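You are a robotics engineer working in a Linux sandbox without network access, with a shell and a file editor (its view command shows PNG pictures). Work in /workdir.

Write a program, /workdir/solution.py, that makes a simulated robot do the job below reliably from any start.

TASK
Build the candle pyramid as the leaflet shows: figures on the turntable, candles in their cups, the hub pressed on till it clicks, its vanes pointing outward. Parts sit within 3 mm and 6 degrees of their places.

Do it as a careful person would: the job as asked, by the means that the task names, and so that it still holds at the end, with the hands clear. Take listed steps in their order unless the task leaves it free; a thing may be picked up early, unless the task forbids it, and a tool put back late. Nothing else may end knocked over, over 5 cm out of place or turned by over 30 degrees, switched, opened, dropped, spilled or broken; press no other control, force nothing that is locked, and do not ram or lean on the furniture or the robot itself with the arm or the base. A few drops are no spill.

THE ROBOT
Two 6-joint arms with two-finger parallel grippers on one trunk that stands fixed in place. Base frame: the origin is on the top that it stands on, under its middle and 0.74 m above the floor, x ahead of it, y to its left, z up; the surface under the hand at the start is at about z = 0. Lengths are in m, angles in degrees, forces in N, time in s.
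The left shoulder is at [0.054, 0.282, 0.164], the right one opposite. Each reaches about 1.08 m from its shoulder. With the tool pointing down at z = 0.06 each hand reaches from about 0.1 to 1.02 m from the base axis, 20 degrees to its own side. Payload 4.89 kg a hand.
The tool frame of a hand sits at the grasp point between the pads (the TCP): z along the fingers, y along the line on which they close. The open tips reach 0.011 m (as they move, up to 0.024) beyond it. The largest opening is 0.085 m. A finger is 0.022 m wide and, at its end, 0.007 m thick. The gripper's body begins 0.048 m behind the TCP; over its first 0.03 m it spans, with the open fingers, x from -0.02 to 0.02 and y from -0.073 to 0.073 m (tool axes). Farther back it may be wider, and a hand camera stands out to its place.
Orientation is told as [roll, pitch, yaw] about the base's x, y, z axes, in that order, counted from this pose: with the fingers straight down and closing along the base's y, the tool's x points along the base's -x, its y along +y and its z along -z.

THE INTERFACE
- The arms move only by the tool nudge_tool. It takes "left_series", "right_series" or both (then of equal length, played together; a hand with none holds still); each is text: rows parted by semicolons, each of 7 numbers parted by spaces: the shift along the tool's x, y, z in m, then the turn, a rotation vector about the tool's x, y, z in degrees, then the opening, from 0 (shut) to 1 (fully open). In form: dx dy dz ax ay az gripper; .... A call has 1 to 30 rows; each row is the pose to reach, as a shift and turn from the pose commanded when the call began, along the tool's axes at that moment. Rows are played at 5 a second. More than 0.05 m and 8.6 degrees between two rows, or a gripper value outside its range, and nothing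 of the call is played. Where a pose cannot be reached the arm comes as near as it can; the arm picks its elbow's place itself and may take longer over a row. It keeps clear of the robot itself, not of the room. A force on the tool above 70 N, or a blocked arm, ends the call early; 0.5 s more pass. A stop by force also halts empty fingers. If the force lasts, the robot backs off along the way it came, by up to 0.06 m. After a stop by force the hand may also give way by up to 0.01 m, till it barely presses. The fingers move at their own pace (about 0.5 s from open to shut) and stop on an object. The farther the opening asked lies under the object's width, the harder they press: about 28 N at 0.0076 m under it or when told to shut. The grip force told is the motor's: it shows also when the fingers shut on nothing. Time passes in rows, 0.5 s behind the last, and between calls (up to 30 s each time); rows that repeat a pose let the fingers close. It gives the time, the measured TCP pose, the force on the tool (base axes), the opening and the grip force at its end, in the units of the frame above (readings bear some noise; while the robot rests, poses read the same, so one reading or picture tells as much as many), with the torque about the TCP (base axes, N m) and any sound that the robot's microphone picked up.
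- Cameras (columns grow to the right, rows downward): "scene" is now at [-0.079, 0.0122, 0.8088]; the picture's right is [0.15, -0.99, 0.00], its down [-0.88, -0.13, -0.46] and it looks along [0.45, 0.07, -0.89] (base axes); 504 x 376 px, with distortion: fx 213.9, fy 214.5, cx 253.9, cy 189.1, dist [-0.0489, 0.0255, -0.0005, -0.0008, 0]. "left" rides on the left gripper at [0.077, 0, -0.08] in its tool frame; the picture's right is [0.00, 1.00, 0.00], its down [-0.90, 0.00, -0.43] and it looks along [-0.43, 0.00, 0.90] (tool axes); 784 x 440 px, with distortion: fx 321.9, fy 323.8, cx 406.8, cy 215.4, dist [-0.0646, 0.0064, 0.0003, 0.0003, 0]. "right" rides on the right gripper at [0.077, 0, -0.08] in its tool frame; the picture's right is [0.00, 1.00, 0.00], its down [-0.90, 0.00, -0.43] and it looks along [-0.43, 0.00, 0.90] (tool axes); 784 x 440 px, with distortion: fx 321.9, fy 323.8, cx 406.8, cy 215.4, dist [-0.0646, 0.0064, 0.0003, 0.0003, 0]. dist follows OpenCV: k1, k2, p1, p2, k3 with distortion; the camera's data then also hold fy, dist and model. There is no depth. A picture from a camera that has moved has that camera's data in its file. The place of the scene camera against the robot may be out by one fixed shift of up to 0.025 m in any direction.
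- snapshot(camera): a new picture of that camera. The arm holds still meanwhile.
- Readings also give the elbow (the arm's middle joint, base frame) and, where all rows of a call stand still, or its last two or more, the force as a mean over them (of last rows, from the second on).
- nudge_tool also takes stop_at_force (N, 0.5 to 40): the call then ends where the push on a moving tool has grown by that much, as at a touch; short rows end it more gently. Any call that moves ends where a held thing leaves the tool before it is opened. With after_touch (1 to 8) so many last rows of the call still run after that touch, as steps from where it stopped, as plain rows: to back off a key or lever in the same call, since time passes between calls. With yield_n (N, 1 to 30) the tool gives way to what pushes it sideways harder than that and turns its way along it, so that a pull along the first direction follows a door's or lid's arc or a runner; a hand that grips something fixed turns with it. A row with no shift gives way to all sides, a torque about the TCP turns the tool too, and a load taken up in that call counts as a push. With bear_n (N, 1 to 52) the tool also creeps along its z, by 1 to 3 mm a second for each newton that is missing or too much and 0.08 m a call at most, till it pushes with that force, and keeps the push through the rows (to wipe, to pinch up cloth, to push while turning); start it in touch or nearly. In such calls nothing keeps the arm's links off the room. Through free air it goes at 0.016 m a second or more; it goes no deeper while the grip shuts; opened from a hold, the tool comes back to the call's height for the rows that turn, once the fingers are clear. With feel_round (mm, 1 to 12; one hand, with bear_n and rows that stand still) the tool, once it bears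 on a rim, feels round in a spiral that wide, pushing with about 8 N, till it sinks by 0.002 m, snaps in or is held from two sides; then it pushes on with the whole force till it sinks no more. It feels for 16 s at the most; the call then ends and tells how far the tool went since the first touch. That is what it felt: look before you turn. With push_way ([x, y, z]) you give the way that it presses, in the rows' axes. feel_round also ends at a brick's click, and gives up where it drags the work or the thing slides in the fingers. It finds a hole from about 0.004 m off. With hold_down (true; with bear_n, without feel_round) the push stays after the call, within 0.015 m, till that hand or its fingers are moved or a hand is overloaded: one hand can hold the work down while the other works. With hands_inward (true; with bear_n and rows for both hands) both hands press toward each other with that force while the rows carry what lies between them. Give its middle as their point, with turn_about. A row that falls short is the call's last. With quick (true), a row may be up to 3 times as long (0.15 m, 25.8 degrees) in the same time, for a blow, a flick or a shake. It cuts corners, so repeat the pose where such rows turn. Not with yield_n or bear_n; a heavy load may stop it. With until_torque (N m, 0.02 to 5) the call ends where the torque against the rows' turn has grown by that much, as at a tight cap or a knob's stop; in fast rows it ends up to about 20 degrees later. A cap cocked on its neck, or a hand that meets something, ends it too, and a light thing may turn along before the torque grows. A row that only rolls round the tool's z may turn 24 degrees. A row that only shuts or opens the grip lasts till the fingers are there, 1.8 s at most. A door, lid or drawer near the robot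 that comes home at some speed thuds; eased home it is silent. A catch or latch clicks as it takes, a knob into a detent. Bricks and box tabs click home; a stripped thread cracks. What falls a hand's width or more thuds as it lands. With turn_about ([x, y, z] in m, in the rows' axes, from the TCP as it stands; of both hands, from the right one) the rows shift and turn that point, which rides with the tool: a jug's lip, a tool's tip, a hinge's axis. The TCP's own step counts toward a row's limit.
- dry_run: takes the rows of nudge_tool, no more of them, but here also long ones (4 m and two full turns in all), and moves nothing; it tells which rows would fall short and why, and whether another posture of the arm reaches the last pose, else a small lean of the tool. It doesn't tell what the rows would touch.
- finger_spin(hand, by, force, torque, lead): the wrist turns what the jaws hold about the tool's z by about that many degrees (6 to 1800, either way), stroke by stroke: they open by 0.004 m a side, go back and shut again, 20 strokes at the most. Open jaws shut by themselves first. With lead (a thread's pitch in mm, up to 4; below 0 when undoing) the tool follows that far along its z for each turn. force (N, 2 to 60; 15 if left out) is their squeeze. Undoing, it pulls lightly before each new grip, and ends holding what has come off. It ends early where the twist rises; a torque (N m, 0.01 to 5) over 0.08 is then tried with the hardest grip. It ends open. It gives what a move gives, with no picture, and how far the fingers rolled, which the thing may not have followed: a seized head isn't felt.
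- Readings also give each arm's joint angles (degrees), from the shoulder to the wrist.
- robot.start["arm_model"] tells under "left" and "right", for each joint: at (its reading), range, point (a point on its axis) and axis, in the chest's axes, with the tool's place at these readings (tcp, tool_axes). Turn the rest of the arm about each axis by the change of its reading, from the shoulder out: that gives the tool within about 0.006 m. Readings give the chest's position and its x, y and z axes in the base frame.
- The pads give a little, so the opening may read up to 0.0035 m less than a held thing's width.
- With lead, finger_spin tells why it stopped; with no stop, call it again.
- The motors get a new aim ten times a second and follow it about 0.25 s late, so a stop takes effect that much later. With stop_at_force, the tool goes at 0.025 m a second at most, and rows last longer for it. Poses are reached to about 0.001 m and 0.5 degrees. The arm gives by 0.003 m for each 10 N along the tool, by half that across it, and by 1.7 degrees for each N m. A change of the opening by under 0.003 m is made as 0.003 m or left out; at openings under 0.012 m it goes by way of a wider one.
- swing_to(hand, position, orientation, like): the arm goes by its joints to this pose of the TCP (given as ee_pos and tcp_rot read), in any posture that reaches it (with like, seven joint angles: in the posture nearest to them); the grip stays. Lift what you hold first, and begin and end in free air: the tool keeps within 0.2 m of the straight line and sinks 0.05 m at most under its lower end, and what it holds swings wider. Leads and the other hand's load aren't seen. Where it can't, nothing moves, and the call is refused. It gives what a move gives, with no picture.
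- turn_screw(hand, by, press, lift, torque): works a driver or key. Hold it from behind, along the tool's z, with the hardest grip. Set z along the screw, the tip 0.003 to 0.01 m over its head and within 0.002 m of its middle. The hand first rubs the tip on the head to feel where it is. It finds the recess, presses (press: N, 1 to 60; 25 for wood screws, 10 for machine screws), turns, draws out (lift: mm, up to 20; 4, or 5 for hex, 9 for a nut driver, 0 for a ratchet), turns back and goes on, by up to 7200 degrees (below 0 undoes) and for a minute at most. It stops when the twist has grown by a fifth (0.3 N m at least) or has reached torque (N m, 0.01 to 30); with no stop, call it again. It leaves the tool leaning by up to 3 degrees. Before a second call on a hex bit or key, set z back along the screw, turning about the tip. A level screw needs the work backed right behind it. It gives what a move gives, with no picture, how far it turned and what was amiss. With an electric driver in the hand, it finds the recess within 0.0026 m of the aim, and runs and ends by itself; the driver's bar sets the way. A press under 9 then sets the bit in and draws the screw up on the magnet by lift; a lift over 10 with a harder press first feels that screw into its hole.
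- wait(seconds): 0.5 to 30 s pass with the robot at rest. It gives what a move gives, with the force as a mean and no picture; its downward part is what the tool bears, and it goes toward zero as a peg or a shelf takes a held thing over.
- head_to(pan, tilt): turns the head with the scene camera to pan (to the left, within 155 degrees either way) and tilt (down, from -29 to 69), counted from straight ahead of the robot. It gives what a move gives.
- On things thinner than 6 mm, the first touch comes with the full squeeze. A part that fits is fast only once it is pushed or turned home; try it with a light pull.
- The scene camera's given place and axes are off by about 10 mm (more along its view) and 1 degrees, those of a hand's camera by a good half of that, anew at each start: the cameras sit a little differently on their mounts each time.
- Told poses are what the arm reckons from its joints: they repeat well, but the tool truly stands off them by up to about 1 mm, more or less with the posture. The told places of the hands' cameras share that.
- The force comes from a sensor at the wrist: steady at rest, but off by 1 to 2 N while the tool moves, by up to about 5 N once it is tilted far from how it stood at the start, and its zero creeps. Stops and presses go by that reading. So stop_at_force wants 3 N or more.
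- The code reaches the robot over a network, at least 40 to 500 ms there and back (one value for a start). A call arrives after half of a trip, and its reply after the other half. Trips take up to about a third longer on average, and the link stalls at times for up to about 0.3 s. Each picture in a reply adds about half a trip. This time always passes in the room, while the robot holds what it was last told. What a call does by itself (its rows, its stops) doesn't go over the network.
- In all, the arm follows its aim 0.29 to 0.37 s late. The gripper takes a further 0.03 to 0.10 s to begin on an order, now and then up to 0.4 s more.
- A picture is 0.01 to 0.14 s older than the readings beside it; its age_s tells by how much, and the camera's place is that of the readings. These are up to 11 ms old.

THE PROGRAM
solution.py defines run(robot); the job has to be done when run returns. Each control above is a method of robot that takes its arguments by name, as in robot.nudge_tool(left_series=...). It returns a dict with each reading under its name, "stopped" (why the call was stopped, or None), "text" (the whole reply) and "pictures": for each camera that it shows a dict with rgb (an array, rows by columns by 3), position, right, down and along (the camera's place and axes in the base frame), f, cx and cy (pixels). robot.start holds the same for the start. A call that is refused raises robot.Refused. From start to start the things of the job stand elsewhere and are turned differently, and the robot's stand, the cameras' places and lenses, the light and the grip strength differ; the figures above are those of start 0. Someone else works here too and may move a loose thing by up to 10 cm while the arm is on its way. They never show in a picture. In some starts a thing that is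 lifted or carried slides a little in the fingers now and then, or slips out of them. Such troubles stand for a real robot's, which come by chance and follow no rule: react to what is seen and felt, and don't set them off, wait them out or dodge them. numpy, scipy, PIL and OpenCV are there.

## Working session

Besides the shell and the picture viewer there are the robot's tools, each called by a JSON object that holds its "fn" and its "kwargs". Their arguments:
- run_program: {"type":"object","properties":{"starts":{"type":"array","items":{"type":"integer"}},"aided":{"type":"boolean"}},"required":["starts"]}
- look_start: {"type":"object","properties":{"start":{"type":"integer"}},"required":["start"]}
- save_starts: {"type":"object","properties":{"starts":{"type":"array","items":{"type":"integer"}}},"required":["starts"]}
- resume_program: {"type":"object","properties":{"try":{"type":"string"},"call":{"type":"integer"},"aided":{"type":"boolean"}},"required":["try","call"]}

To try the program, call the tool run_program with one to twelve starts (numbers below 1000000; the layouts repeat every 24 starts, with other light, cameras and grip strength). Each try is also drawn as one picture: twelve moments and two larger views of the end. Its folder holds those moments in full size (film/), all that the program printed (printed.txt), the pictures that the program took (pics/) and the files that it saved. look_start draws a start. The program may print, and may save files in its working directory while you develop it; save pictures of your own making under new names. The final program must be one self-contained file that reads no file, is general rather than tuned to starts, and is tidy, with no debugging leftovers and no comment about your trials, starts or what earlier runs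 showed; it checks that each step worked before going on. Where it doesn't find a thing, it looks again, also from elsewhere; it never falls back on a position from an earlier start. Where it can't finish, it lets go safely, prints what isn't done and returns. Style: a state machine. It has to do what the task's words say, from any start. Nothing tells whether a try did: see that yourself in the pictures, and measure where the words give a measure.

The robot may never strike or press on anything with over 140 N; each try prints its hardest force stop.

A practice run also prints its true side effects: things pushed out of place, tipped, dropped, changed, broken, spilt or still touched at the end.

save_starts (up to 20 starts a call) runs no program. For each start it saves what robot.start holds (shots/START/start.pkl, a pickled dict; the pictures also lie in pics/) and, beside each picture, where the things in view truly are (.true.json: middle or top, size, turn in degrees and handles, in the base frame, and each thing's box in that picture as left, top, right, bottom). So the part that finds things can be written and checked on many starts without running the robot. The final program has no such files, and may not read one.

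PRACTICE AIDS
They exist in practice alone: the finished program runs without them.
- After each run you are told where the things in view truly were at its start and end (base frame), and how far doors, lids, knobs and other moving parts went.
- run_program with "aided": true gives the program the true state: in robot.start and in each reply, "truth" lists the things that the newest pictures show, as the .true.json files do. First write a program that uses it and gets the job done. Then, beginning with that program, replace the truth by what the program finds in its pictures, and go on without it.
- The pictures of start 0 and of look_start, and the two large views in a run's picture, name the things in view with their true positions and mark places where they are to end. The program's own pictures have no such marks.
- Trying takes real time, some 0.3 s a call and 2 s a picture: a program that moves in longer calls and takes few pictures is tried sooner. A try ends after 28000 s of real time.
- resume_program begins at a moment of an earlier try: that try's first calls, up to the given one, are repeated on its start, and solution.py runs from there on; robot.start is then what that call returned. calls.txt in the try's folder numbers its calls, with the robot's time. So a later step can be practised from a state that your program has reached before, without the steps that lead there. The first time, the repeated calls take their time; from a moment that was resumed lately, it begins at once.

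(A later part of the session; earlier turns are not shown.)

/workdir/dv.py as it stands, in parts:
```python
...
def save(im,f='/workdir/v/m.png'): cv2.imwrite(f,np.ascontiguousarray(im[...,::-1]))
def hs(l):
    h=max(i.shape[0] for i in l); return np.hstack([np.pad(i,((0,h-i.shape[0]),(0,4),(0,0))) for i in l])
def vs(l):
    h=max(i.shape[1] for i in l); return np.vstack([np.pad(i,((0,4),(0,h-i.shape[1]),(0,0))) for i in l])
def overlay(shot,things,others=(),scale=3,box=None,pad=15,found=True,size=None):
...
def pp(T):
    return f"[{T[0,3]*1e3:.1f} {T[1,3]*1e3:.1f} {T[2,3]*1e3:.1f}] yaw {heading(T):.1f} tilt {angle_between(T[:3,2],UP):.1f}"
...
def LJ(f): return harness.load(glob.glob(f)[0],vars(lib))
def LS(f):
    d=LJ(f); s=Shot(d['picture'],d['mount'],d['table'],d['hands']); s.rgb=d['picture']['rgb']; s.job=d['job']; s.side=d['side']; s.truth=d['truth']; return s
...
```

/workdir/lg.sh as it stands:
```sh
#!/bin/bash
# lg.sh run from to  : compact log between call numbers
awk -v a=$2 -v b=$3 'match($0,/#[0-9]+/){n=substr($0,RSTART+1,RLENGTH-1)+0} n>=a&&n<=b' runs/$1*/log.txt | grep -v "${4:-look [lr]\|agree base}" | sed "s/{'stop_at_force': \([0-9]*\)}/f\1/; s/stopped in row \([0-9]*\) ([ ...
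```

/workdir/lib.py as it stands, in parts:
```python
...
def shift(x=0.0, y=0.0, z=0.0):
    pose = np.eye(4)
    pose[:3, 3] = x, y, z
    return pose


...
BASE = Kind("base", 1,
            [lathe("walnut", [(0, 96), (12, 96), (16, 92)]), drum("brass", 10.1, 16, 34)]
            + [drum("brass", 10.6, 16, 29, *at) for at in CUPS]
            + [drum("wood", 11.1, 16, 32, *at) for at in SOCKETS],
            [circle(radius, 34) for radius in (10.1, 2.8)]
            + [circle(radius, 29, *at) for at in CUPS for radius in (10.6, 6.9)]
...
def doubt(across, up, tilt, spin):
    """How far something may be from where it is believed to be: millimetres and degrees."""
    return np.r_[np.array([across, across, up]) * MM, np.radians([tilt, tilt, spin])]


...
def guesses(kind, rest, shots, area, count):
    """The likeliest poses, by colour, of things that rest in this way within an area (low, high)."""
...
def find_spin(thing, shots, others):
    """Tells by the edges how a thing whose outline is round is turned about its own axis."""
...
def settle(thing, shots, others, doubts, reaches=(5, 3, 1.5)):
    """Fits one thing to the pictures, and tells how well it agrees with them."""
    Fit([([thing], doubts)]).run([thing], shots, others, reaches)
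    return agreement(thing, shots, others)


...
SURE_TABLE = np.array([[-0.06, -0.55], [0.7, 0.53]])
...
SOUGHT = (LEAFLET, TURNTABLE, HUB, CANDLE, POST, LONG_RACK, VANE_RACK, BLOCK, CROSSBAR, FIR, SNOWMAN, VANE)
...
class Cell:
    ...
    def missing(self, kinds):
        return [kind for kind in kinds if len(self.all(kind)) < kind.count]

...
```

{"fn": "run_program", "kwargs": {"starts": [24,25,26,27,28,29,30,31,32,33,34,35], "aided": true}}

```text
start 24: the program ran to its end; ended at 423 s after 182 calls; force stops 0; side effects: none; picture: runs/020_start24/film.png
truly, at the start (base frame, m): pyramid base middle [0.281, 0.045, 0.017], turned 10.0 degrees; turntable middle [0.26, 0.225, 0.108], turned -90.0 degrees; turned fir middle [0.176, 0.497, 0.028], turned 179.0 degrees; snowman middle [0.236, 0.323, 0.023], turned -175.0 degrees; turned post middle [0.391, 0.431, 0.093], turned -74.0 degrees; turned post middle [0.403, 0.387, 0.093], turned -74.0 degrees; small candle middle [0.415, 0.343, 0.044], turned -74.0 degrees; small candle middle [0.428, 0.298, 0.044], turned -74.0 degrees; small candle middle [0.44, 0.254, 0.044], turned -74.0 degrees; small candle middle [0.452, 0.21, 0.044], turned -74.0 degrees; crossbar middle [0.353, -0.367, 0.006], turned -53.0 degrees; fan vane middle [0.256, -0.165, 0.018], turned -28.0 degrees; fan vane middle [0.228, -0.22, 0.018], turned -28.0 degrees; fan vane middle [0.199, -0.275, 0.018], turned -28.0 degrees; fan vane middle [0.542, -0.095, 0.018], turned -22.0 degrees; fan vane middle [0.519, -0.152, 0.018], turned -22.0 degrees
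truly, at the end (base frame, m): pyramid base middle [0.281, 0.045, 0.017], turned 10.0 degrees; turntable middle [0.26, 0.225, 0.108], turned -90.0 degrees; snowman middle [0.236, 0.323, 0.023], turned -175.0 degrees; turned post middle [0.391, 0.431, 0.093], turned -74.0 degrees; turned post middle [0.403, 0.387, 0.093], turned -74.0 degrees; small candle middle [0.415, 0.343, 0.044], turned -74.0 degrees; small candle middle [0.428, 0.298, 0.044], turned -74.0 degrees; small candle middle [0.44, 0.254, 0.044], turned -74.0 degrees; small candle middle [0.452, 0.21, 0.044], turned -74.0 degrees; crossbar middle [0.353, -0.367, 0.006], turned -53.0 degrees; fan vane middle [0.256, -0.165, 0.018], turned -28.0 degrees; fan vane middle [0.228, -0.22, 0.018], turned -28.0 degrees; fan vane middle [0.199, -0.275, 0.018], turned -28.0 degrees; fan vane middle [0.542, -0.095, 0.018], turned -22.0 degrees; fan vane middle [0.519, -0.152, 0.018], turned -22.0 degrees; fan vane middle [0.497, -0.21, 0.018], turned -21.0 degrees
SURVEY: the base is not seen well enough
SURVEY: the base is not seen well enough
SURVEY: the base is not seen well enough
SURVEY: the base is not seen well enough
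SURVEY: the base is not seen well enough
SURVEY: the base is not seen well enough
SURVEY: the base is not seen well enough
Not in place: turntable, snowman, fir, post, post, crossbar, candle, candle, candle, candle, hub, vane, vane, vane, vane, vane, vane.
done 0 calls 182 real 666 cpu 120

start 25: the program did not end by itself; ended at 91 s after 48 calls; force stops 0; side effects: none; picture: runs/020_start25/film.png
truly, at the start (base frame, m): pyramid base middle [0.332, -0.075, 0.017], turned 88.0 degrees; turntable middle [0.209, 0.253, 0.1], turned -124.0 degrees; turned fir middle [0.488, 0.359, 0.028], turned -98.0 degrees; snowman middle [0.371, 0.422, 0.023], turned -89.0 degrees; turned post middle [0.405, 0.315, 0.093], turned -88.0 degrees; turned post middle [0.407, 0.269, 0.093], turned -88.0 degrees; small candle middle [0.409, 0.223, 0.044], turned -88.0 degrees; small candle middle [0.411, 0.177, 0.044], turned -88.0 degrees; small candle middle [0.412, 0.131, 0.044], turned -88.0 degrees; small candle middle [0.414, 0.085, 0.044], turned -88.0 degrees; crossbar middle [0.427, -0.472, 0.006], turned -169.0 degrees; fan vane middle [0.278, -0.265, 0.018], turned -15.0 degrees; fan vane middle [0.263, -0.325, 0.018], turned -15.0 degrees; fan vane middle [0.247, -0.385, 0.018], turned -15.0 degrees; fan vane middle [0.443, -0.227, 0.018], turned 2.0 degrees; fan vane middle [0.446, -0.289, 0.018], turned 2.0 degrees
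truly, at the end (base frame, m): pyramid base middle [0.332, -0.075, 0.017], turned 88.0 degrees; turntable middle [0.209, 0.253, 0.1], turned -124.0 degrees; snowman middle [0.371, 0.422, 0.023], turned -89.0 degrees; turned post middle [0.405, 0.315, 0.093], turned -88.0 degrees; turned post middle [0.407, 0.269, 0.093], turned -88.0 degrees; small candle middle [0.409, 0.223, 0.044], turned -88.0 degrees; small candle middle [0.411, 0.177, 0.044], turned -88.0 degrees; small candle middle [0.412, 0.131, 0.044], turned -88.0 degrees; small candle middle [0.414, 0.085, 0.044], turned -88.0 degrees; crossbar middle [0.427, -0.472, 0.006], turned -169.0 degrees; fan vane middle [0.278, -0.265, 0.018], turned -15.0 degrees; fan vane middle [0.263, -0.325, 0.018], turned -15.0 degrees; fan vane middle [0.247, -0.385, 0.018], turned -15.0 degrees; fan vane middle [0.443, -0.227, 0.018], turned 2.0 degrees; fan vane middle [0.446, -0.289, 0.018], turned 2.0 degrees; fan vane middle [0.449, -0.351, 0.018], turned 3.0 degrees

start 26: the program ran to its end; ended at 395 s after 182 calls; force stops 0; side effects: none; picture: runs/020_start26/film.png
truly, at the start (base frame, m): pyramid base middle [0.372, 0.018, 0.017], turned -90.0 degrees; turntable middle [0.053, 0.127, 0.093], turned -106.0 degrees; turned fir middle [0.579, 0.402, 0.028], turned 117.0 degrees; turned post middle [0.379, 0.454, 0.093], turned -86.0 degrees; turned post middle [0.382, 0.408, 0.093], turned -86.0 degrees; small candle middle [0.385, 0.362, 0.044], turned -86.0 degrees; small candle middle [0.388, 0.316, 0.044], turned -86.0 degrees; small candle middle [0.392, 0.27, 0.044], turned -86.0 degrees; small candle middle [0.395, 0.224, 0.044], turned -86.0 degrees; crossbar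 middle [0.436, -0.386, 0.006], turned 38.0 degrees; fan vane middle [0.182, -0.079, 0.018], turned 7.0 degrees; fan vane middle [0.198, -0.202, 0.018], turned 7.0 degrees; fan vane middle [0.462, -0.144, 0.018], turned -1.0 degrees; fan vane middle [0.461, -0.206, 0.018], turned -1.0 degrees; fan vane middle [0.46, -0.267, 0.018], turned -1.0 degrees; fan hub middle [0.261, -0.298, 0.012], turned -5.0 degrees
truly, at the end (base frame, m): pyramid base middle [0.372, 0.018, 0.017], turned -90.0 degrees; turntable middle [0.053, 0.127, 0.093], turned -106.0 degrees; turned fir middle [0.579, 0.402, 0.028], turned 117.0 degrees; snowman middle [0.234, 0.344, 0.023], turned 82.0 degrees; turned post middle [0.379, 0.454, 0.093], turned -86.0 degrees; turned post middle [0.382, 0.408, 0.093], turned -86.0 degrees; small candle middle [0.385, 0.362, 0.044], turned -86.0 degrees; small candle middle [0.388, 0.316, 0.044], turned -86.0 degrees; small candle middle [0.392, 0.27, 0.044], turned -86.0 degrees; small candle middle [0.395, 0.224, 0.044], turned -86.0 degrees; crossbar middle [0.436, -0.386, 0.006], turned 38.0 degrees; fan vane middle [0.182, -0.079, 0.018], turned 7.0 degrees; fan vane middle [0.19, -0.141, 0.018], turned 7.0 degrees; fan vane middle [0.198, -0.202, 0.018], turned 7.0 degrees; fan vane middle [0.462, -0.144, 0.018], turned -1.0 degrees; fan vane middle [0.461, -0.206, 0.018], turned -1.0 degrees
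SURVEY: the base is not seen well enough
SURVEY: the base is not seen well enough
SURVEY: the base is not seen well enough
SURVEY: the base is not seen well enough
SURVEY: the base is not seen well enough
SURVEY: the base is not seen well enough
SURVEY: the base is not seen well enough
Not in place: turntable, snowman, fir, post, post, crossbar, candle, candle, candle, candle, hub, vane, vane, vane, vane, vane, vane.
done 0 calls 182 real 668 cpu 119

start 27: the program did not end by itself; ended at 78 s after 48 calls; force stops 0; side effects: none; picture: runs/020_start27/film.png
truly, at the start (base frame, m): pyramid base middle [0.283, -0.073, 0.017], turned -85.0 degrees; turntable middle [0.17, 0.122, 0.108], turned -94.0 degrees; turned fir middle [0.258, 0.262, 0.028], turned -136.0 degrees; snowman middle [0.358, 0.402, 0.023], turned -41.0 degrees; turned post middle [0.378, 0.307, 0.093], turned -79.0 degrees; turned post middle [0.387, 0.262, 0.093], turned -79.0 degrees; small candle middle [0.396, 0.217, 0.044], turned -79.0 degrees; small candle middle [0.405, 0.172, 0.044], turned -79.0 degrees; small candle middle [0.414, 0.127, 0.044], turned -79.0 degrees; small candle middle [0.423, 0.082, 0.044], turned -79.0 degrees; crossbar middle [0.35, -0.572, 0.006], turned 155.0 degrees; fan vane middle [0.279, -0.251, 0.018], turned -20.0 degrees; fan vane middle [0.258, -0.31, 0.018], turned -20.0 degrees; fan vane middle [0.237, -0.368, 0.018], turned -20.0 degrees; fan vane middle [0.526, -0.22, 0.018], turned 7.0 degrees; fan vane middle [0.534, -0.281, 0.018], turned 7.0 degrees
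truly, at the end (base frame, m): pyramid base middle [0.283, -0.073, 0.017], turned -85.0 degrees; turntable middle [0.17, 0.122, 0.108], turned -94.0 degrees; turned fir middle [0.258, 0.262, 0.028], turned -136.0 degrees; turned post middle [0.378, 0.307, 0.093], turned -79.0 degrees; turned post middle [0.387, 0.262, 0.093], turned -79.0 degrees; small candle middle [0.396, 0.217, 0.044], turned -79.0 degrees; small candle middle [0.405, 0.172, 0.044], turned -79.0 degrees; small candle middle [0.414, 0.127, 0.044], turned -79.0 degrees; small candle middle [0.423, 0.082, 0.044], turned -79.0 degrees; crossbar middle [0.35, -0.572, 0.006], turned 155.0 degrees; fan vane middle [0.279, -0.251, 0.018], turned -20.0 degrees; fan vane middle [0.258, -0.31, 0.018], turned -20.0 degrees; fan vane middle [0.237, -0.368, 0.018], turned -20.0 degrees; fan vane middle [0.526, -0.22, 0.018], turned 7.0 degrees; fan vane middle [0.534, -0.281, 0.018], turned 7.0 degrees; fan vane middle [0.541, -0.343, 0.018], turned 7.0 degrees

start 28: the program ran to its end; ended at 486 s after 184 calls; force stops 0; side effects: none; picture: runs/020_start28/film.png
truly, at the start (base frame, m): pyramid base middle [0.305, -0.067, 0.017], turned -83.0 degrees; turntable middle [0.105, 0.2, 0.093], turned -89.0 degrees; turned fir middle [0.187, 0.074, 0.028], turned -74.0 degrees; snowman middle [0.129, 0.028, 0.023], turned 176.0 degrees; turned post middle [0.296, 0.338, 0.093], turned -82.0 degrees; turned post middle [0.303, 0.293, 0.093], turned -82.0 degrees; small candle middle [0.309, 0.247, 0.044], turned -82.0 degrees; small candle middle [0.316, 0.202, 0.044], turned -82.0 degrees; small candle middle [0.322, 0.156, 0.044], turned -82.0 degrees; small candle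 middle [0.329, 0.11, 0.044], turned -82.0 degrees; crossbar middle [0.376, -0.502, 0.006], turned -62.0 degrees; fan vane middle [0.121, -0.184, 0.018], turned 18.0 degrees; fan vane middle [0.14, -0.243, 0.018], turned 18.0 degrees; fan vane middle [0.16, -0.302, 0.018], turned 18.0 degrees; fan vane middle [0.42, -0.25, 0.018], turned -1.0 degrees; fan vane middle [0.42, -0.312, 0.018], turned -1.0 degrees
truly, at the end (base frame, m): pyramid base middle [0.305, -0.067, 0.017], turned -83.0 degrees; turntable middle [0.105, 0.2, 0.093], turned -89.0 degrees; turned fir middle [0.187, 0.074, 0.028], turned -74.0 degrees; snowman middle [0.129, 0.028, 0.023], turned 176.0 degrees; turned post middle [0.303, 0.293, 0.093], turned -82.0 degrees; small candle middle [0.309, 0.247, 0.044], turned -82.0 degrees; small candle middle [0.316, 0.202, 0.044], turned -82.0 degrees; small candle middle [0.322, 0.156, 0.044], turned -82.0 degrees; small candle middle [0.329, 0.11, 0.044], turned -82.0 degrees; crossbar middle [0.376, -0.502, 0.006], turned -62.0 degrees; fan vane middle [0.121, -0.184, 0.018], turned 18.0 degrees; fan vane middle [0.14, -0.243, 0.018], turned 18.0 degrees; fan vane middle [0.16, -0.302, 0.018], turned 18.0 degrees; fan vane middle [0.42, -0.25, 0.018], turned -1.0 degrees; fan vane middle [0.42, -0.312, 0.018], turned -1.0 degrees; fan vane middle [0.419, -0.374, 0.018], turned -1.0 degrees
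SURVEY: the base is not seen well enough
SURVEY: the base is not seen well enough
SURVEY: the base is not seen well enough
SURVEY: the base is not seen well enough
SURVEY: the base is not seen well enough
SURVEY: the base is not seen well enough
SURVEY: the base is not seen well enough
Not in place: turntable, snowman, fir, post, post, crossbar, candle, candle, candle, candle, hub, vane, vane, vane, vane, vane, vane.
done 0 calls 184 real 755 cpu 110

start 29: the program did not end by itself; ended at 85 s after 48 calls; force stops 0; side effects: none; picture: runs/020_start29/film.png
truly, at the start (base frame, m): pyramid base middle [0.224, -0.083, 0.017], turned -92.0 degrees; turntable middle [0.238, 0.229, 0.1], turned 124.0 degrees; turned fir middle [0.319, 0.402, 0.028], turned -33.0 degrees; turned post middle [0.397, 0.226, 0.093], turned -85.0 degrees; turned post middle [0.401, 0.18, 0.093], turned -85.0 degrees; small candle middle [0.405, 0.134, 0.044], turned -85.0 degrees; small candle middle [0.409, 0.088, 0.044], turned -85.0 degrees; small candle middle [0.413, 0.042, 0.044], turned -85.0 degrees; small candle middle [0.417, -0.003, 0.044], turned -85.0 degrees; crossbar middle [0.452, -0.505, 0.006], turned 94.0 degrees; fan vane middle [0.29, -0.223, 0.018], turned 0.0 degrees; fan vane middle [0.29, -0.285, 0.018], turned 0.0 degrees; fan vane middle [0.29, -0.347, 0.018], turned 0.0 degrees; fan vane middle [0.51, -0.201, 0.018], turned -14.0 degrees; fan vane middle [0.496, -0.261, 0.018], turned -14.0 degrees; fan vane middle [0.482, -0.322, 0.018], turned -13.0 degrees
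truly, at the end (base frame, m): pyramid base middle [0.224, -0.083, 0.017], turned -92.0 degrees; turntable middle [0.238, 0.229, 0.1], turned 124.0 degrees; turned fir middle [0.319, 0.402, 0.028], turned -33.0 degrees; snowman middle [0.22, 0.363, 0.023], turned -62.0 degrees; turned post middle [0.397, 0.226, 0.093], turned -85.0 degrees; turned post middle [0.401, 0.18, 0.093], turned -85.0 degrees; small candle middle [0.405, 0.134, 0.044], turned -85.0 degrees; small candle middle [0.409, 0.088, 0.044], turned -85.0 degrees; small candle middle [0.413, 0.042, 0.044], turned -85.0 degrees; small candle middle [0.417, -0.003, 0.044], turned -85.0 degrees; crossbar middle [0.452, -0.505, 0.006], turned 94.0 degrees; fan vane middle [0.29, -0.223, 0.018], turned 0.0 degrees; fan vane middle [0.29, -0.285, 0.018], turned 0.0 degrees; fan vane middle [0.29, -0.347, 0.018], turned 0.0 degrees; fan vane middle [0.51, -0.201, 0.018], turned -14.0 degrees; fan vane middle [0.496, -0.261, 0.018], turned -14.0 degrees

start 30: the program ran to its end; ended at 126 s after 53 calls; force stops 0; side effects: none; picture: runs/020_start30/film.png
truly, at the start (base frame, m): pyramid base middle [0.317, -0.064, 0.017], turned -91.0 degrees; turntable middle [0.197, 0.248, 0.1], turned 81.0 degrees; turned fir middle [0.206, 0.388, 0.028], turned 46.0 degrees; snowman middle [0.318, 0.225, 0.023], turned 56.0 degrees; turned post middle [0.433, 0.323, 0.093], turned -95.0 degrees; turned post middle [0.428, 0.277, 0.093], turned -95.0 degrees; small candle middle [0.416, 0.14, 0.044], turned -95.0 degrees; crossbar middle [0.406, -0.491, 0.006], turned 93.0 degrees; fan vane middle [0.264, -0.323, 0.018], turned -19.0 degrees; fan vane middle [0.244, -0.381,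 0.018], turned -19.0 degrees; fan vane middle [0.523, -0.224, 0.018], turned -17.0 degrees; fan vane middle [0.505, -0.283, 0.018], turned -17.0 degrees; fan vane middle [0.487, -0.342, 0.018], turned -17.0 degrees; fan hub middle [0.224, -0.476, 0.012], turned 87.0 degrees; leaflet middle [0.602, 0.128, 0.133], turned -93.0 degrees; parts holder middle [0.422, 0.209, 0.012], turned -95.0 degrees
truly, at the end (base frame, m): pyramid base middle [0.317, -0.064, 0.017], turned -91.0 degrees; turntable middle [0.197, 0.248, 0.1], turned 81.0 degrees; turned fir middle [0.206, 0.388, 0.028], turned 46.0 degrees; snowman middle [0.318, 0.225, 0.023], turned 56.0 degrees; turned post middle [0.433, 0.323, 0.093], turned -95.0 degrees; turned post middle [0.428, 0.277, 0.093], turned -95.0 degrees; small candle middle [0.424, 0.231, 0.044], turned -95.0 degrees; small candle middle [0.42, 0.186, 0.044], turned -95.0 degrees; small candle middle [0.412, 0.094, 0.044], turned -95.0 degrees; crossbar middle [0.406, -0.491, 0.006], turned 93.0 degrees; fan vane middle [0.285, -0.264, 0.018], turned -20.0 degrees; fan vane middle [0.264, -0.323, 0.018], turned -19.0 degrees; fan vane middle [0.244, -0.381, 0.018], turned -19.0 degrees; fan vane middle [0.523, -0.224, 0.018], turned -17.0 degrees; fan vane middle [0.505, -0.283, 0.018], turned -17.0 degrees; fan vane middle [0.487, -0.342, 0.018], turned -17.0 degrees
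done 0 calls 53 real 376 cpu 55

start 31: the program ran to its end; ended at 84 s after 45 calls; force stops 0; side effects: none; picture: runs/020_start31/film.png
truly, at the start (base frame, m): pyramid base middle [0.341, 0.04, 0.017], turned 176.0 degrees; turntable middle [0.157, 0.297, 0.093], turned 104.0 degrees; turned fir middle [0.348, 0.334, 0.028], turned 100.0 degrees; snowman middle [0.269, 0.459, 0.023], turned 112.0 degrees; turned post middle [0.416, 0.44, 0.093], turned -88.0 degrees; turned post middle [0.417, 0.394, 0.093], turned -88.0 degrees; small candle middle [0.419, 0.348, 0.044], turned -88.0 degrees; small candle middle [0.42, 0.302, 0.044], turned -88.0 degrees; small candle middle [0.422, 0.256, 0.044], turned -88.0 degrees; small candle middle [0.423, 0.21, 0.044], turned -88.0 degrees; crossbar middle [0.33, -0.393, 0.006], turned -154.0 degrees; fan vane middle [0.297, -0.136, 0.018], turned -1.0 degrees; fan vane middle [0.297, -0.198, 0.018], turned -1.0 degrees; fan vane middle [0.297, -0.26, 0.018], turned 0.0 degrees; fan vane middle [0.545, -0.056, 0.018], turned 0.0 degrees; fan vane middle [0.545, -0.118, 0.018], turned 0.0 degrees
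truly, at the end (base frame, m): pyramid base middle [0.341, 0.04, 0.017], turned 176.0 degrees; turntable middle [0.157, 0.297, 0.093], turned 104.0 degrees; turned fir middle [0.348, 0.334, 0.028], turned 100.0 degrees; snowman middle [0.269, 0.459, 0.023], turned 112.0 degrees; turned post middle [0.416, 0.44, 0.093], turned -88.0 degrees; turned post middle [0.417, 0.394, 0.093], turned -88.0 degrees; small candle middle [0.419, 0.348, 0.044], turned -88.0 degrees; small candle middle [0.42, 0.302, 0.044], turned -88.0 degrees; small candle middle [0.422, 0.256, 0.044], turned -88.0 degrees; small candle middle [0.423, 0.21, 0.044], turned -88.0 degrees; crossbar middle [0.33, -0.393, 0.006], turned -154.0 degrees; fan vane middle [0.297, -0.136, 0.018], turned -1.0 degrees; fan vane middle [0.297, -0.198, 0.018], turned -1.0 degrees; fan vane middle [0.297, -0.26, 0.018], turned 0.0 degrees; fan vane middle [0.545, -0.056, 0.018], turned 0.0 degrees; fan vane middle [0.545, -0.118, 0.018], turned 0.0 degrees
done 0 calls 45 real 303 cpu 43

start 32: the program ran to its end; ended at 546 s after 137 calls; force stops 0; side effects: none; picture: runs/020_start32/film.png
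truly, at the start (base frame, m): pyramid base middle [0.306, 0.019, 0.017], turned -90.0 degrees; turntable middle [0.051, 0.163, 0.1], turned -50.0 degrees; turned post middle [0.439, 0.401, 0.093], turned -97.0 degrees; turned post middle [0.433, 0.356, 0.093], turned -97.0 degrees; small candle middle [0.427, 0.31, 0.044], turned -97.0 degrees; small candle middle [0.421, 0.264, 0.044], turned -97.0 degrees; small candle middle [0.416, 0.219, 0.044], turned -97.0 degrees; small candle middle [0.41, 0.173, 0.044], turned -97.0 degrees; fan vane middle [0.19, -0.123, 0.018], turned 4.0 degrees; fan vane middle [0.195, -0.185, 0.018], turned 5.0 degrees; fan vane middle [0.2, -0.247, 0.018], turned 5.0 degrees; fan vane middle [0.45, -0.183, 0.018], turned -37.0 degrees; fan vane middle [0.413, -0.233, 0.018], turned -37.0 degrees; fan vane middle [0.376, -0.283, 0.018], turned -36.0 degrees; fan hub middle [0.506, -0.39, 0.012], turned -129.0 degrees; leaflet middle [0.615, 0.209, 0.133], turned -89.0 degrees
truly, at the end (base frame, m): pyramid base middle [0.306, 0.019, 0.017], turned -90.0 degrees; turntable middle [0.051, 0.163, 0.1], turned -50.0 degrees; turned fir middle [0.156, 0.348, 0.028], turned -37.0 degrees; snowman middle [0.237, 0.478, 0.023], turned 23.0 degrees; turned post middle [0.439, 0.401, 0.093], turned -97.0 degrees; turned post middle [0.433, 0.356, 0.093], turned -97.0 degrees; small candle middle [0.427, 0.31, 0.044], turned -97.0 degrees; small candle middle [0.421, 0.264, 0.044], turned -97.0 degrees; small candle middle [0.416, 0.219, 0.044], turned -97.0 degrees; small candle middle [0.41, 0.173, 0.044], turned -97.0 degrees; crossbar middle [0.24, -0.417, 0.006], turned -20.0 degrees; fan vane middle [0.19, -0.123, 0.018], turned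 4.0 degrees; fan vane middle [0.195, -0.185, 0.018], turned 5.0 degrees; fan vane middle [0.2, -0.247, 0.018], turned 5.0 degrees; fan vane middle [0.45, -0.183, 0.018], turned -37.0 degrees; fan vane middle [0.413, -0.233, 0.018], turned -37.0 degrees
done 0 calls 137 real 825 cpu 183

start 33: the program did not end by itself; ended at 97 s after 48 calls; force stops 0; side effects: none; picture: runs/020_start33/film.png
truly, at the start (base frame, m): pyramid base middle [0.314, -0.073, 0.017], turned -98.0 degrees; turntable middle [0.271, 0.403, 0.1], turned -66.0 degrees; turned fir middle [0.128, 0.228, 0.028], turned 59.0 degrees; snowman middle [0.456, 0.17, 0.023], turned -178.0 degrees; turned post middle [0.398, 0.346, 0.093], turned -90.0 degrees; turned post middle [0.398, 0.3, 0.093], turned -90.0 degrees; small candle middle [0.398, 0.254, 0.044], turned -90.0 degrees; small candle middle [0.397, 0.208, 0.044], turned -90.0 degrees; small candle middle [0.397, 0.162, 0.044], turned -90.0 degrees; small candle middle [0.396, 0.116, 0.044], turned -90.0 degrees; crossbar middle [0.343, -0.53, 0.006], turned 31.0 degrees; fan vane middle [0.29, -0.222, 0.018], turned 0.0 degrees; fan vane middle [0.29, -0.284, 0.018], turned 0.0 degrees; fan vane middle [0.29, -0.347, 0.018], turned 0.0 degrees; fan vane middle [0.508, -0.253, 0.018], turned -17.0 degrees; fan vane middle [0.49, -0.313, 0.018], turned -17.0 degrees
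truly, at the end (base frame, m): pyramid base middle [0.314, -0.073, 0.017], turned -98.0 degrees; turntable middle [0.271, 0.403, 0.1], turned -66.0 degrees; turned fir middle [0.128, 0.228, 0.028], turned 59.0 degrees; snowman middle [0.456, 0.17, 0.023], turned -178.0 degrees; turned post middle [0.398, 0.346, 0.093], turned -90.0 degrees; turned post middle [0.398, 0.3, 0.093], turned -90.0 degrees; small candle middle [0.398, 0.254, 0.044], turned -90.0 degrees; small candle middle [0.397, 0.208, 0.044], turned -90.0 degrees; small candle middle [0.397, 0.162, 0.044], turned -90.0 degrees; small candle middle [0.396, 0.116, 0.044], turned -90.0 degrees; crossbar middle [0.343, -0.53, 0.006], turned 31.0 degrees; fan vane middle [0.29, -0.222, 0.018], turned 0.0 degrees; fan vane middle [0.29, -0.284, 0.018], turned 0.0 degrees; fan vane middle [0.29, -0.347, 0.018], turned 0.0 degrees; fan vane middle [0.508, -0.253, 0.018], turned -17.0 degrees; fan vane middle [0.49, -0.313, 0.018], turned -17.0 degrees

start 34: the program ran to its end; ended at 461 s after 110 calls; force stops 0; side effects: none; picture: runs/020_start34/film.png
truly, at the start (base frame, m): pyramid base middle [0.275, -0.065, 0.017], turned -90.0 degrees; turntable middle [0.117, 0.209, 0.1], turned 80.0 degrees; turned fir middle [0.27, 0.395, 0.028], turned -13.0 degrees; snowman middle [0.099, -0.095, 0.023], turned -180.0 degrees; turned post middle [0.371, 0.34, 0.093], turned -96.0 degrees; turned post middle [0.366, 0.295, 0.093], turned -96.0 degrees; small candle middle [0.361, 0.249, 0.044], turned -96.0 degrees; small candle middle [0.356, 0.203, 0.044], turned -96.0 degrees; small candle middle [0.351, 0.158, 0.044], turned -96.0 degrees; small candle middle [0.346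, 0.112, 0.044], turned -96.0 degrees; crossbar middle [0.41, -0.446, 0.006], turned 62.0 degrees; fan vane middle [0.224, -0.264, 0.018], turned 7.0 degrees; fan vane middle [0.232, -0.326, 0.018], turned 7.0 degrees; fan vane middle [0.24, -0.388, 0.018], turned 7.0 degrees; fan vane middle [0.498, -0.183, 0.018], turned 1.0 degrees; fan vane middle [0.5, -0.245, 0.018], turned 1.0 degrees
truly, at the end (base frame, m): pyramid base middle [0.275, -0.065, 0.017], turned -90.0 degrees; turntable middle [0.117, 0.209, 0.1], turned 80.0 degrees; turned fir middle [0.27, 0.395, 0.028], turned -13.0 degrees; snowman middle [0.099, -0.095, 0.023], turned -180.0 degrees; turned post middle [0.371, 0.34, 0.093], turned -96.0 degrees; turned post middle [0.366, 0.295, 0.093], turned -96.0 degrees; small candle middle [0.361, 0.249, 0.044], turned -96.0 degrees; small candle middle [0.356, 0.203, 0.044], turned -96.0 degrees; small candle middle [0.351, 0.158, 0.044], turned -96.0 degrees; small candle middle [0.346, 0.112, 0.044], turned -96.0 degrees; crossbar middle [0.41, -0.446, 0.006], turned 62.0 degrees; fan vane middle [0.224, -0.264, 0.018], turned 7.0 degrees; fan vane middle [0.232, -0.326, 0.018], turned 7.0 degrees; fan vane middle [0.24, -0.388, 0.018], turned 7.0 degrees; fan vane middle [0.498, -0.183, 0.018], turned 1.0 degrees; fan vane middle [0.5, -0.245, 0.018], turned 1.0 degrees
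done 0 calls 110 real 935 cpu 365

start 35: the program ran to its end; ended at 206 s after 71 calls; force stops 0; side effects: none; picture: runs/020_start35/film.png
truly, at the start (base frame, m): pyramid base middle [0.336, 0.037, 0.017], turned -82.0 degrees; turntable middle [0.131, -0.016, 0.1], turned 96.0 degrees; turned fir middle [0.438, 0.516, 0.028], turned 42.0 degrees; snowman middle [0.475, 0.281, 0.023], turned 0.0 degrees; turned post middle [0.368, 0.427, 0.093], turned -94.0 degrees; turned post middle [0.366, 0.381, 0.093], turned -94.0 degrees; small candle middle [0.363, 0.335, 0.044], turned -94.0 degrees; small candle middle [0.36, 0.289, 0.044], turned -94.0 degrees; small candle middle [0.357, 0.243, 0.044], turned -94.0 degrees; small candle middle [0.354, 0.197, 0.044], turned -94.0 degrees; crossbar middle [0.339, -0.383, 0.006], turned 4.0 degrees; fan vane middle [0.229, -0.131, 0.018], turned -14.0 degrees; fan vane middle [0.215, -0.191, 0.018], turned -14.0 degrees; fan vane middle [0.2, -0.252, 0.018], turned -14.0 degrees; fan vane middle [0.39, -0.188, 0.018], turned 5.0 degrees; fan vane middle [0.396, -0.249, 0.018], turned 5.0 degrees
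truly, at the end (base frame, m): pyramid base middle [0.336, 0.037, 0.017], turned -82.0 degrees; turntable middle [0.131, -0.016, 0.1], turned 96.0 degrees; turned fir middle [0.438, 0.516, 0.028], turned 42.0 degrees; snowman middle [0.475, 0.281, 0.023], turned 0.0 degrees; turned post middle [0.368, 0.427, 0.093], turned -94.0 degrees; turned post middle [0.366, 0.381, 0.093], turned -94.0 degrees; small candle middle [0.363, 0.335, 0.044], turned -94.0 degrees; small candle middle [0.36, 0.289, 0.044], turned -94.0 degrees; small candle middle [0.357, 0.243, 0.044], turned -94.0 degrees; small candle middle [0.354, 0.197, 0.044], turned -94.0 degrees; crossbar middle [0.339, -0.383, 0.006], turned 4.0 degrees; fan vane middle [0.229, -0.131, 0.018], turned -14.0 degrees; fan vane middle [0.215, -0.191, 0.018], turned -14.0 degrees; fan vane middle [0.2, -0.252, 0.018], turned -14.0 degrees; fan vane middle [0.39, -0.188, 0.018], turned 5.0 degrees; fan vane middle [0.396, -0.249, 0.018], turned 5.0 degrees
done 0 calls 71 real 449 cpu 68
```

```bash
cd /workdir && free -m; cat /sys/fs/cgroup/memory.max /sys/fs/cgroup/memory.events 2>/dev/null; nproc; df -h /workdir | tail -1; du -sh runs; for s in 25 27; do tail -3 runs/020_start$s/printed.txt; tail -2 runs/020_start$s/log.txt; done; ./lg.sh 020_start24 0 32 XXX
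```

```text
               total        used        free      shared  buff/cache   available
Mem:            3984         368        3205          13         632        3616
Swap:              0           0           0
2
/dev/vda        252G  2.9G   79G   4% /
1.4G	runs
    #47 l 21r  t90.0 [0.341, -0.0717, 0.2941] F [-0.6, -0.3, -0.2] w 0.0852   (2.6s)
    #48 look l [341.9 -72.0 294.0] yaw -160.2 tilt 20.0 off aim [0.8 0.2 0.2]
    #47 l 26r  t77.8 [0.2917, -0.069, 0.2935] F [-0.4, 0.1, 0.7] w 0.0852   (4.0s)
    #48 look l [290.9 -69.1 293.2] yaw -159.7 tilt 19.6 off aim [ 0.8 -0.2 -0.5]
SURVEY #0  real 0 cpu 1
#1 r 4r  t1.7 [0.5486, -0.1156, 0.3398] F [0.6, -0.4, -0.6] w 0.0851   
#2 l 4r  t3.3 [0.5855, 0.415, 0.3407] F [-0.2, 0.2, -0.3] w 0.0851   
#4 r 11r  t6.6 [0.3694, -0.1002, 0.3958] F [0.3, 0.5, -0.1] w 0.0851   
#5 look r [370.8 -100.0 395.8] yaw 179.8 tilt 22.0 off aim [-0.1 -0.  -0.2]
#7 r 13r  t10.9 [0.3709, -0.3601, 0.3965] F [0.2, 1.0, 0.0] w 0.0851   
#8 look r [372.2 -360.1 396.4] yaw -179.8 tilt 22.2 off aim [ 1.3 -0.1  0.3]
#10 r 18r  t16.1 [0.1825, 0.0159, 0.371] F [0.4, -0.1, 0.1] w 0.0851   
#11 look r [184.1 16.2 371.2] yaw -105.0 tilt 0.1 off aim [-0.2 -0.3 -0.1]
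#13 r 10r  t19.8 [0.2959, -0.0485, 0.3154] F [0.0, -0.3, -0.1] w 0.0851   
#14 look r [297.2 -48.3 315.4] yaw -80.1 tilt 0.1 off aim [-0.8 -0.1 -0.7]
#16 r 16r  t24.5 [0.2696, 0.0551, 0.2944] F [0.7, -0.9, -0.6] w 0.0851   
#17 look r [270.9 55.2 294.3] yaw -9.9 tilt 19.9 off aim [-0.6 -0.3  0.5]
#19 r 20r  t30.2 [0.2626, -0.04, 0.2981] F [0.0, 0.6, -0.6] w 0.0851   
#20 look r [264.2 -40.0 298.3] yaw -100.0 tilt 0.2 off aim [ 0.7 -0.3  0.3]
#22 r 21r  t35.9 [0.2866, 0.0509, 0.2933] F [-0.8, 1.0, -0.4] w 0.0851   
#23 look r [287.9 50.7 293.4] yaw 160.1 tilt 20.0 off aim [-0.1 -0.4 -0.3]
#25 r 20r  t45.8 [0.4488, -0.3495, 0.5802] F [0.4, 1.1, -0.2] w 0.0851   
PRINT SURVEY: the base is not seen well enough
RECOVER #25  real 63 cpu 16
#26 l 17r f8 t59.5 [0.5854, 0.4151, 0.4103] F [0.4, 0.4, -0.4] w 0.0851   
SURVEY #26  real 71 cpu 16
#27 r 3r  t61.0 [0.4488, -0.3495, 0.5802] F [0.3, 1.3, -0.1] w 0.0851   
#28 l 3r  t62.4 [0.5854, 0.4151, 0.4103] F [0.2, 0.2, -0.4] w 0.0851   
#30 r 15r  t66.6 [0.3694, -0.1003, 0.396] F [0.5, 0.4, 0.3] w 0.0851   
#31 look r [370.9 -100.4 396.0] yaw -180.0 tilt 21.8 off aim [ 0.  -0.4 -0. ]
```

```bash
cd /workdir && dmesg 2>/dev/null | tail -3; for s in 26 28; do ./lg.sh 020_start$s 0 27 "r [0-9]*r " | cut -c1-110; done; cat > t7.py <<'E'
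from dv import *
for st in (30,31,32,34,35):
    j=LJ(f'runs/020_start{st}/job_*CHOOSE.pkl'); print(st,[k.name for k in j.cell.missing(SOUGHT)],j.cell.area.ravel(),[t.kind.name for t in j.cell.things[-3:]])
E
python t7.py
```

```text
SURVEY #0  real 0 cpu 0
#2 l 4r  t3.1 [0.6442, 0.4539, 0.3405] F [0.1, -0.2, -0.3] w 0.0851   
#5 look r [370.8 -99.9 395.8] yaw -179.8 tilt 21.9 off aim [-0.1  0.1 -0.2]
#8 look r [370.2 -360.1 397.2] yaw 179.7 tilt 22.0 off aim [-0.7 -0.1  1.1]
#11 look r [183.3 15.6 370.9] yaw -104.9 tilt 0.1 off aim [-0.9 -0.9 -0.4]
#14 look r [390.2 -84.1 316.4] yaw -80.0 tilt 0.2 off aim [0.1 0.1 0.3]
#17 look r [363.7 19.8 293.6] yaw -9.7 tilt 19.9 off aim [ 0.1  0.3 -0.2]
#20 look r [354.7 -75.4 297.9] yaw -100.0 tilt 0.2 off aim [-0.7  0.4 -0.1]
#23 look r [380.2 14.8 293.4] yaw 159.7 tilt 19.9 off aim [ 0.2 -0.3 -0.3]
PRINT SURVEY: the base is not seen well enough
RECOVER #25  real 52 cpu 14
#26 l 16r f8 t54.5 [0.6442, 0.4535, 0.4101] F [0.4, -0.6, -0.3] w 0.0851   
SURVEY #26  real 60 cpu 14
SURVEY #0  real 0 cpu 0
#2 l 3r  t3.0 [0.5391, 0.1559, 0.3402] F [-0.3, -0.3, -0.4] w 0.0853   
#4 l 13r  t6.5 [0.4809, 0.2401, 0.5799] F [0.9, -0.8, -0.2] w 0.0853   
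#7 look r [371.2 -100.5 396.6] yaw -179.9 tilt 21.9 off aim [ 0.3 -0.5  0.6]
#10 look r [370.8 -359.6 395.8] yaw -180.0 tilt 22.0 off aim [-0.1  0.4 -0.3]
#13 look r [184.3 17.0 370.6] yaw -105.2 tilt 0.3 off aim [ 0.1  0.5 -0.7]
#16 look r [326.3 -164.0 316.1] yaw -79.9 tilt 0.2 off aim [0.3 0.2 0. ]
#19 look r [299.7 -60.2 294.2] yaw -10.0 tilt 19.9 off aim [0.1 0.3 0.4]
#22 look r [292.2 -155.9 298.5] yaw -100.2 tilt 0.4 off aim [ 0.7 -0.1  0.4]
#25 look r [315.8 -64.4 293.6] yaw 160.3 tilt 20.1 off aim [-0.3  0.5 -0.1]
PRINT SURVEY: the base is not seen well enough
RECOVER #27  real 57 cpu 14
30 [] [-0.08  -0.659  0.73   0.53 ] ['vane', 'vane', 'post']
31 [] [-0.075 -0.565  0.73   0.63 ] ['vane', 'vane', 'vane']
32 ['fir'] [-0.08 -0.58  0.74  0.63] ['post', 'post', 'hub']
34 [] [-0.125 -0.66   0.68   0.53 ] ['vane', 'vane', 'post']
35 [] [-0.075 -0.56   0.73   0.63 ] ['vane', 'vane', 'post']
```

```bash
cd /workdir && cat > t7.py <<'E'
from dv import *
S=[LS(f) for f in sorted(glob.glob('runs/020_start28/shot_*'))[:7]]
ims=[]
for shot in S:
    im=None
    for base in guesses(BASE, shift(), [shot], SURE_TABLE, 1):
        a=settle(base, [shot], [], doubt(10, 15, 1.5, 10), (6, 4, 3)); find_spin(base, [shot], [])
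        print(round(a,2),round(settle(base, [shot], [], doubt(10, 15, 1.5, 10)),2),pp(base.pose)); im=overlay(shot,[base],scale=1,box=[0,0,784,440])
    ims.append(im if im is not None else shot.rgb[::-1,::-1])
print(S[0].job.cell.arms[0].table)
L=lambda s,c:np.repeat((s.likeness[c]*255).astype(np.uint8)[::-1,::-1,None],3,2)
save(vs([hs([ims[i],L(S[i],'walnut')]) for i in (0,3)]))
E
python t7.py
```

```text
0.93 0.93 [308.2 -63.3 9.2] yaw 96.7 tilt 0.4
0.89 0.9 [311.6 -62.2 6.9] yaw 96.7 tilt 0.4
0.89 0.89 [301.1 -67.1 7.4] yaw 96.8 tilt 0.4
0.9 0.9 [303.9 -66.4 8.5] yaw 96.7 tilt 0.4
0.9 0.9 [302.8 -66.6 8.9] yaw 96.7 tilt 0.3
0.91 0.91 [303.6 -66.1 8.4] yaw 96.8 tilt 0.4
0.92 0.92 [307.5 -64.3 9.0] yaw 96.7 tilt 0.3
[-0.098  -0.1078  4.9488]
```

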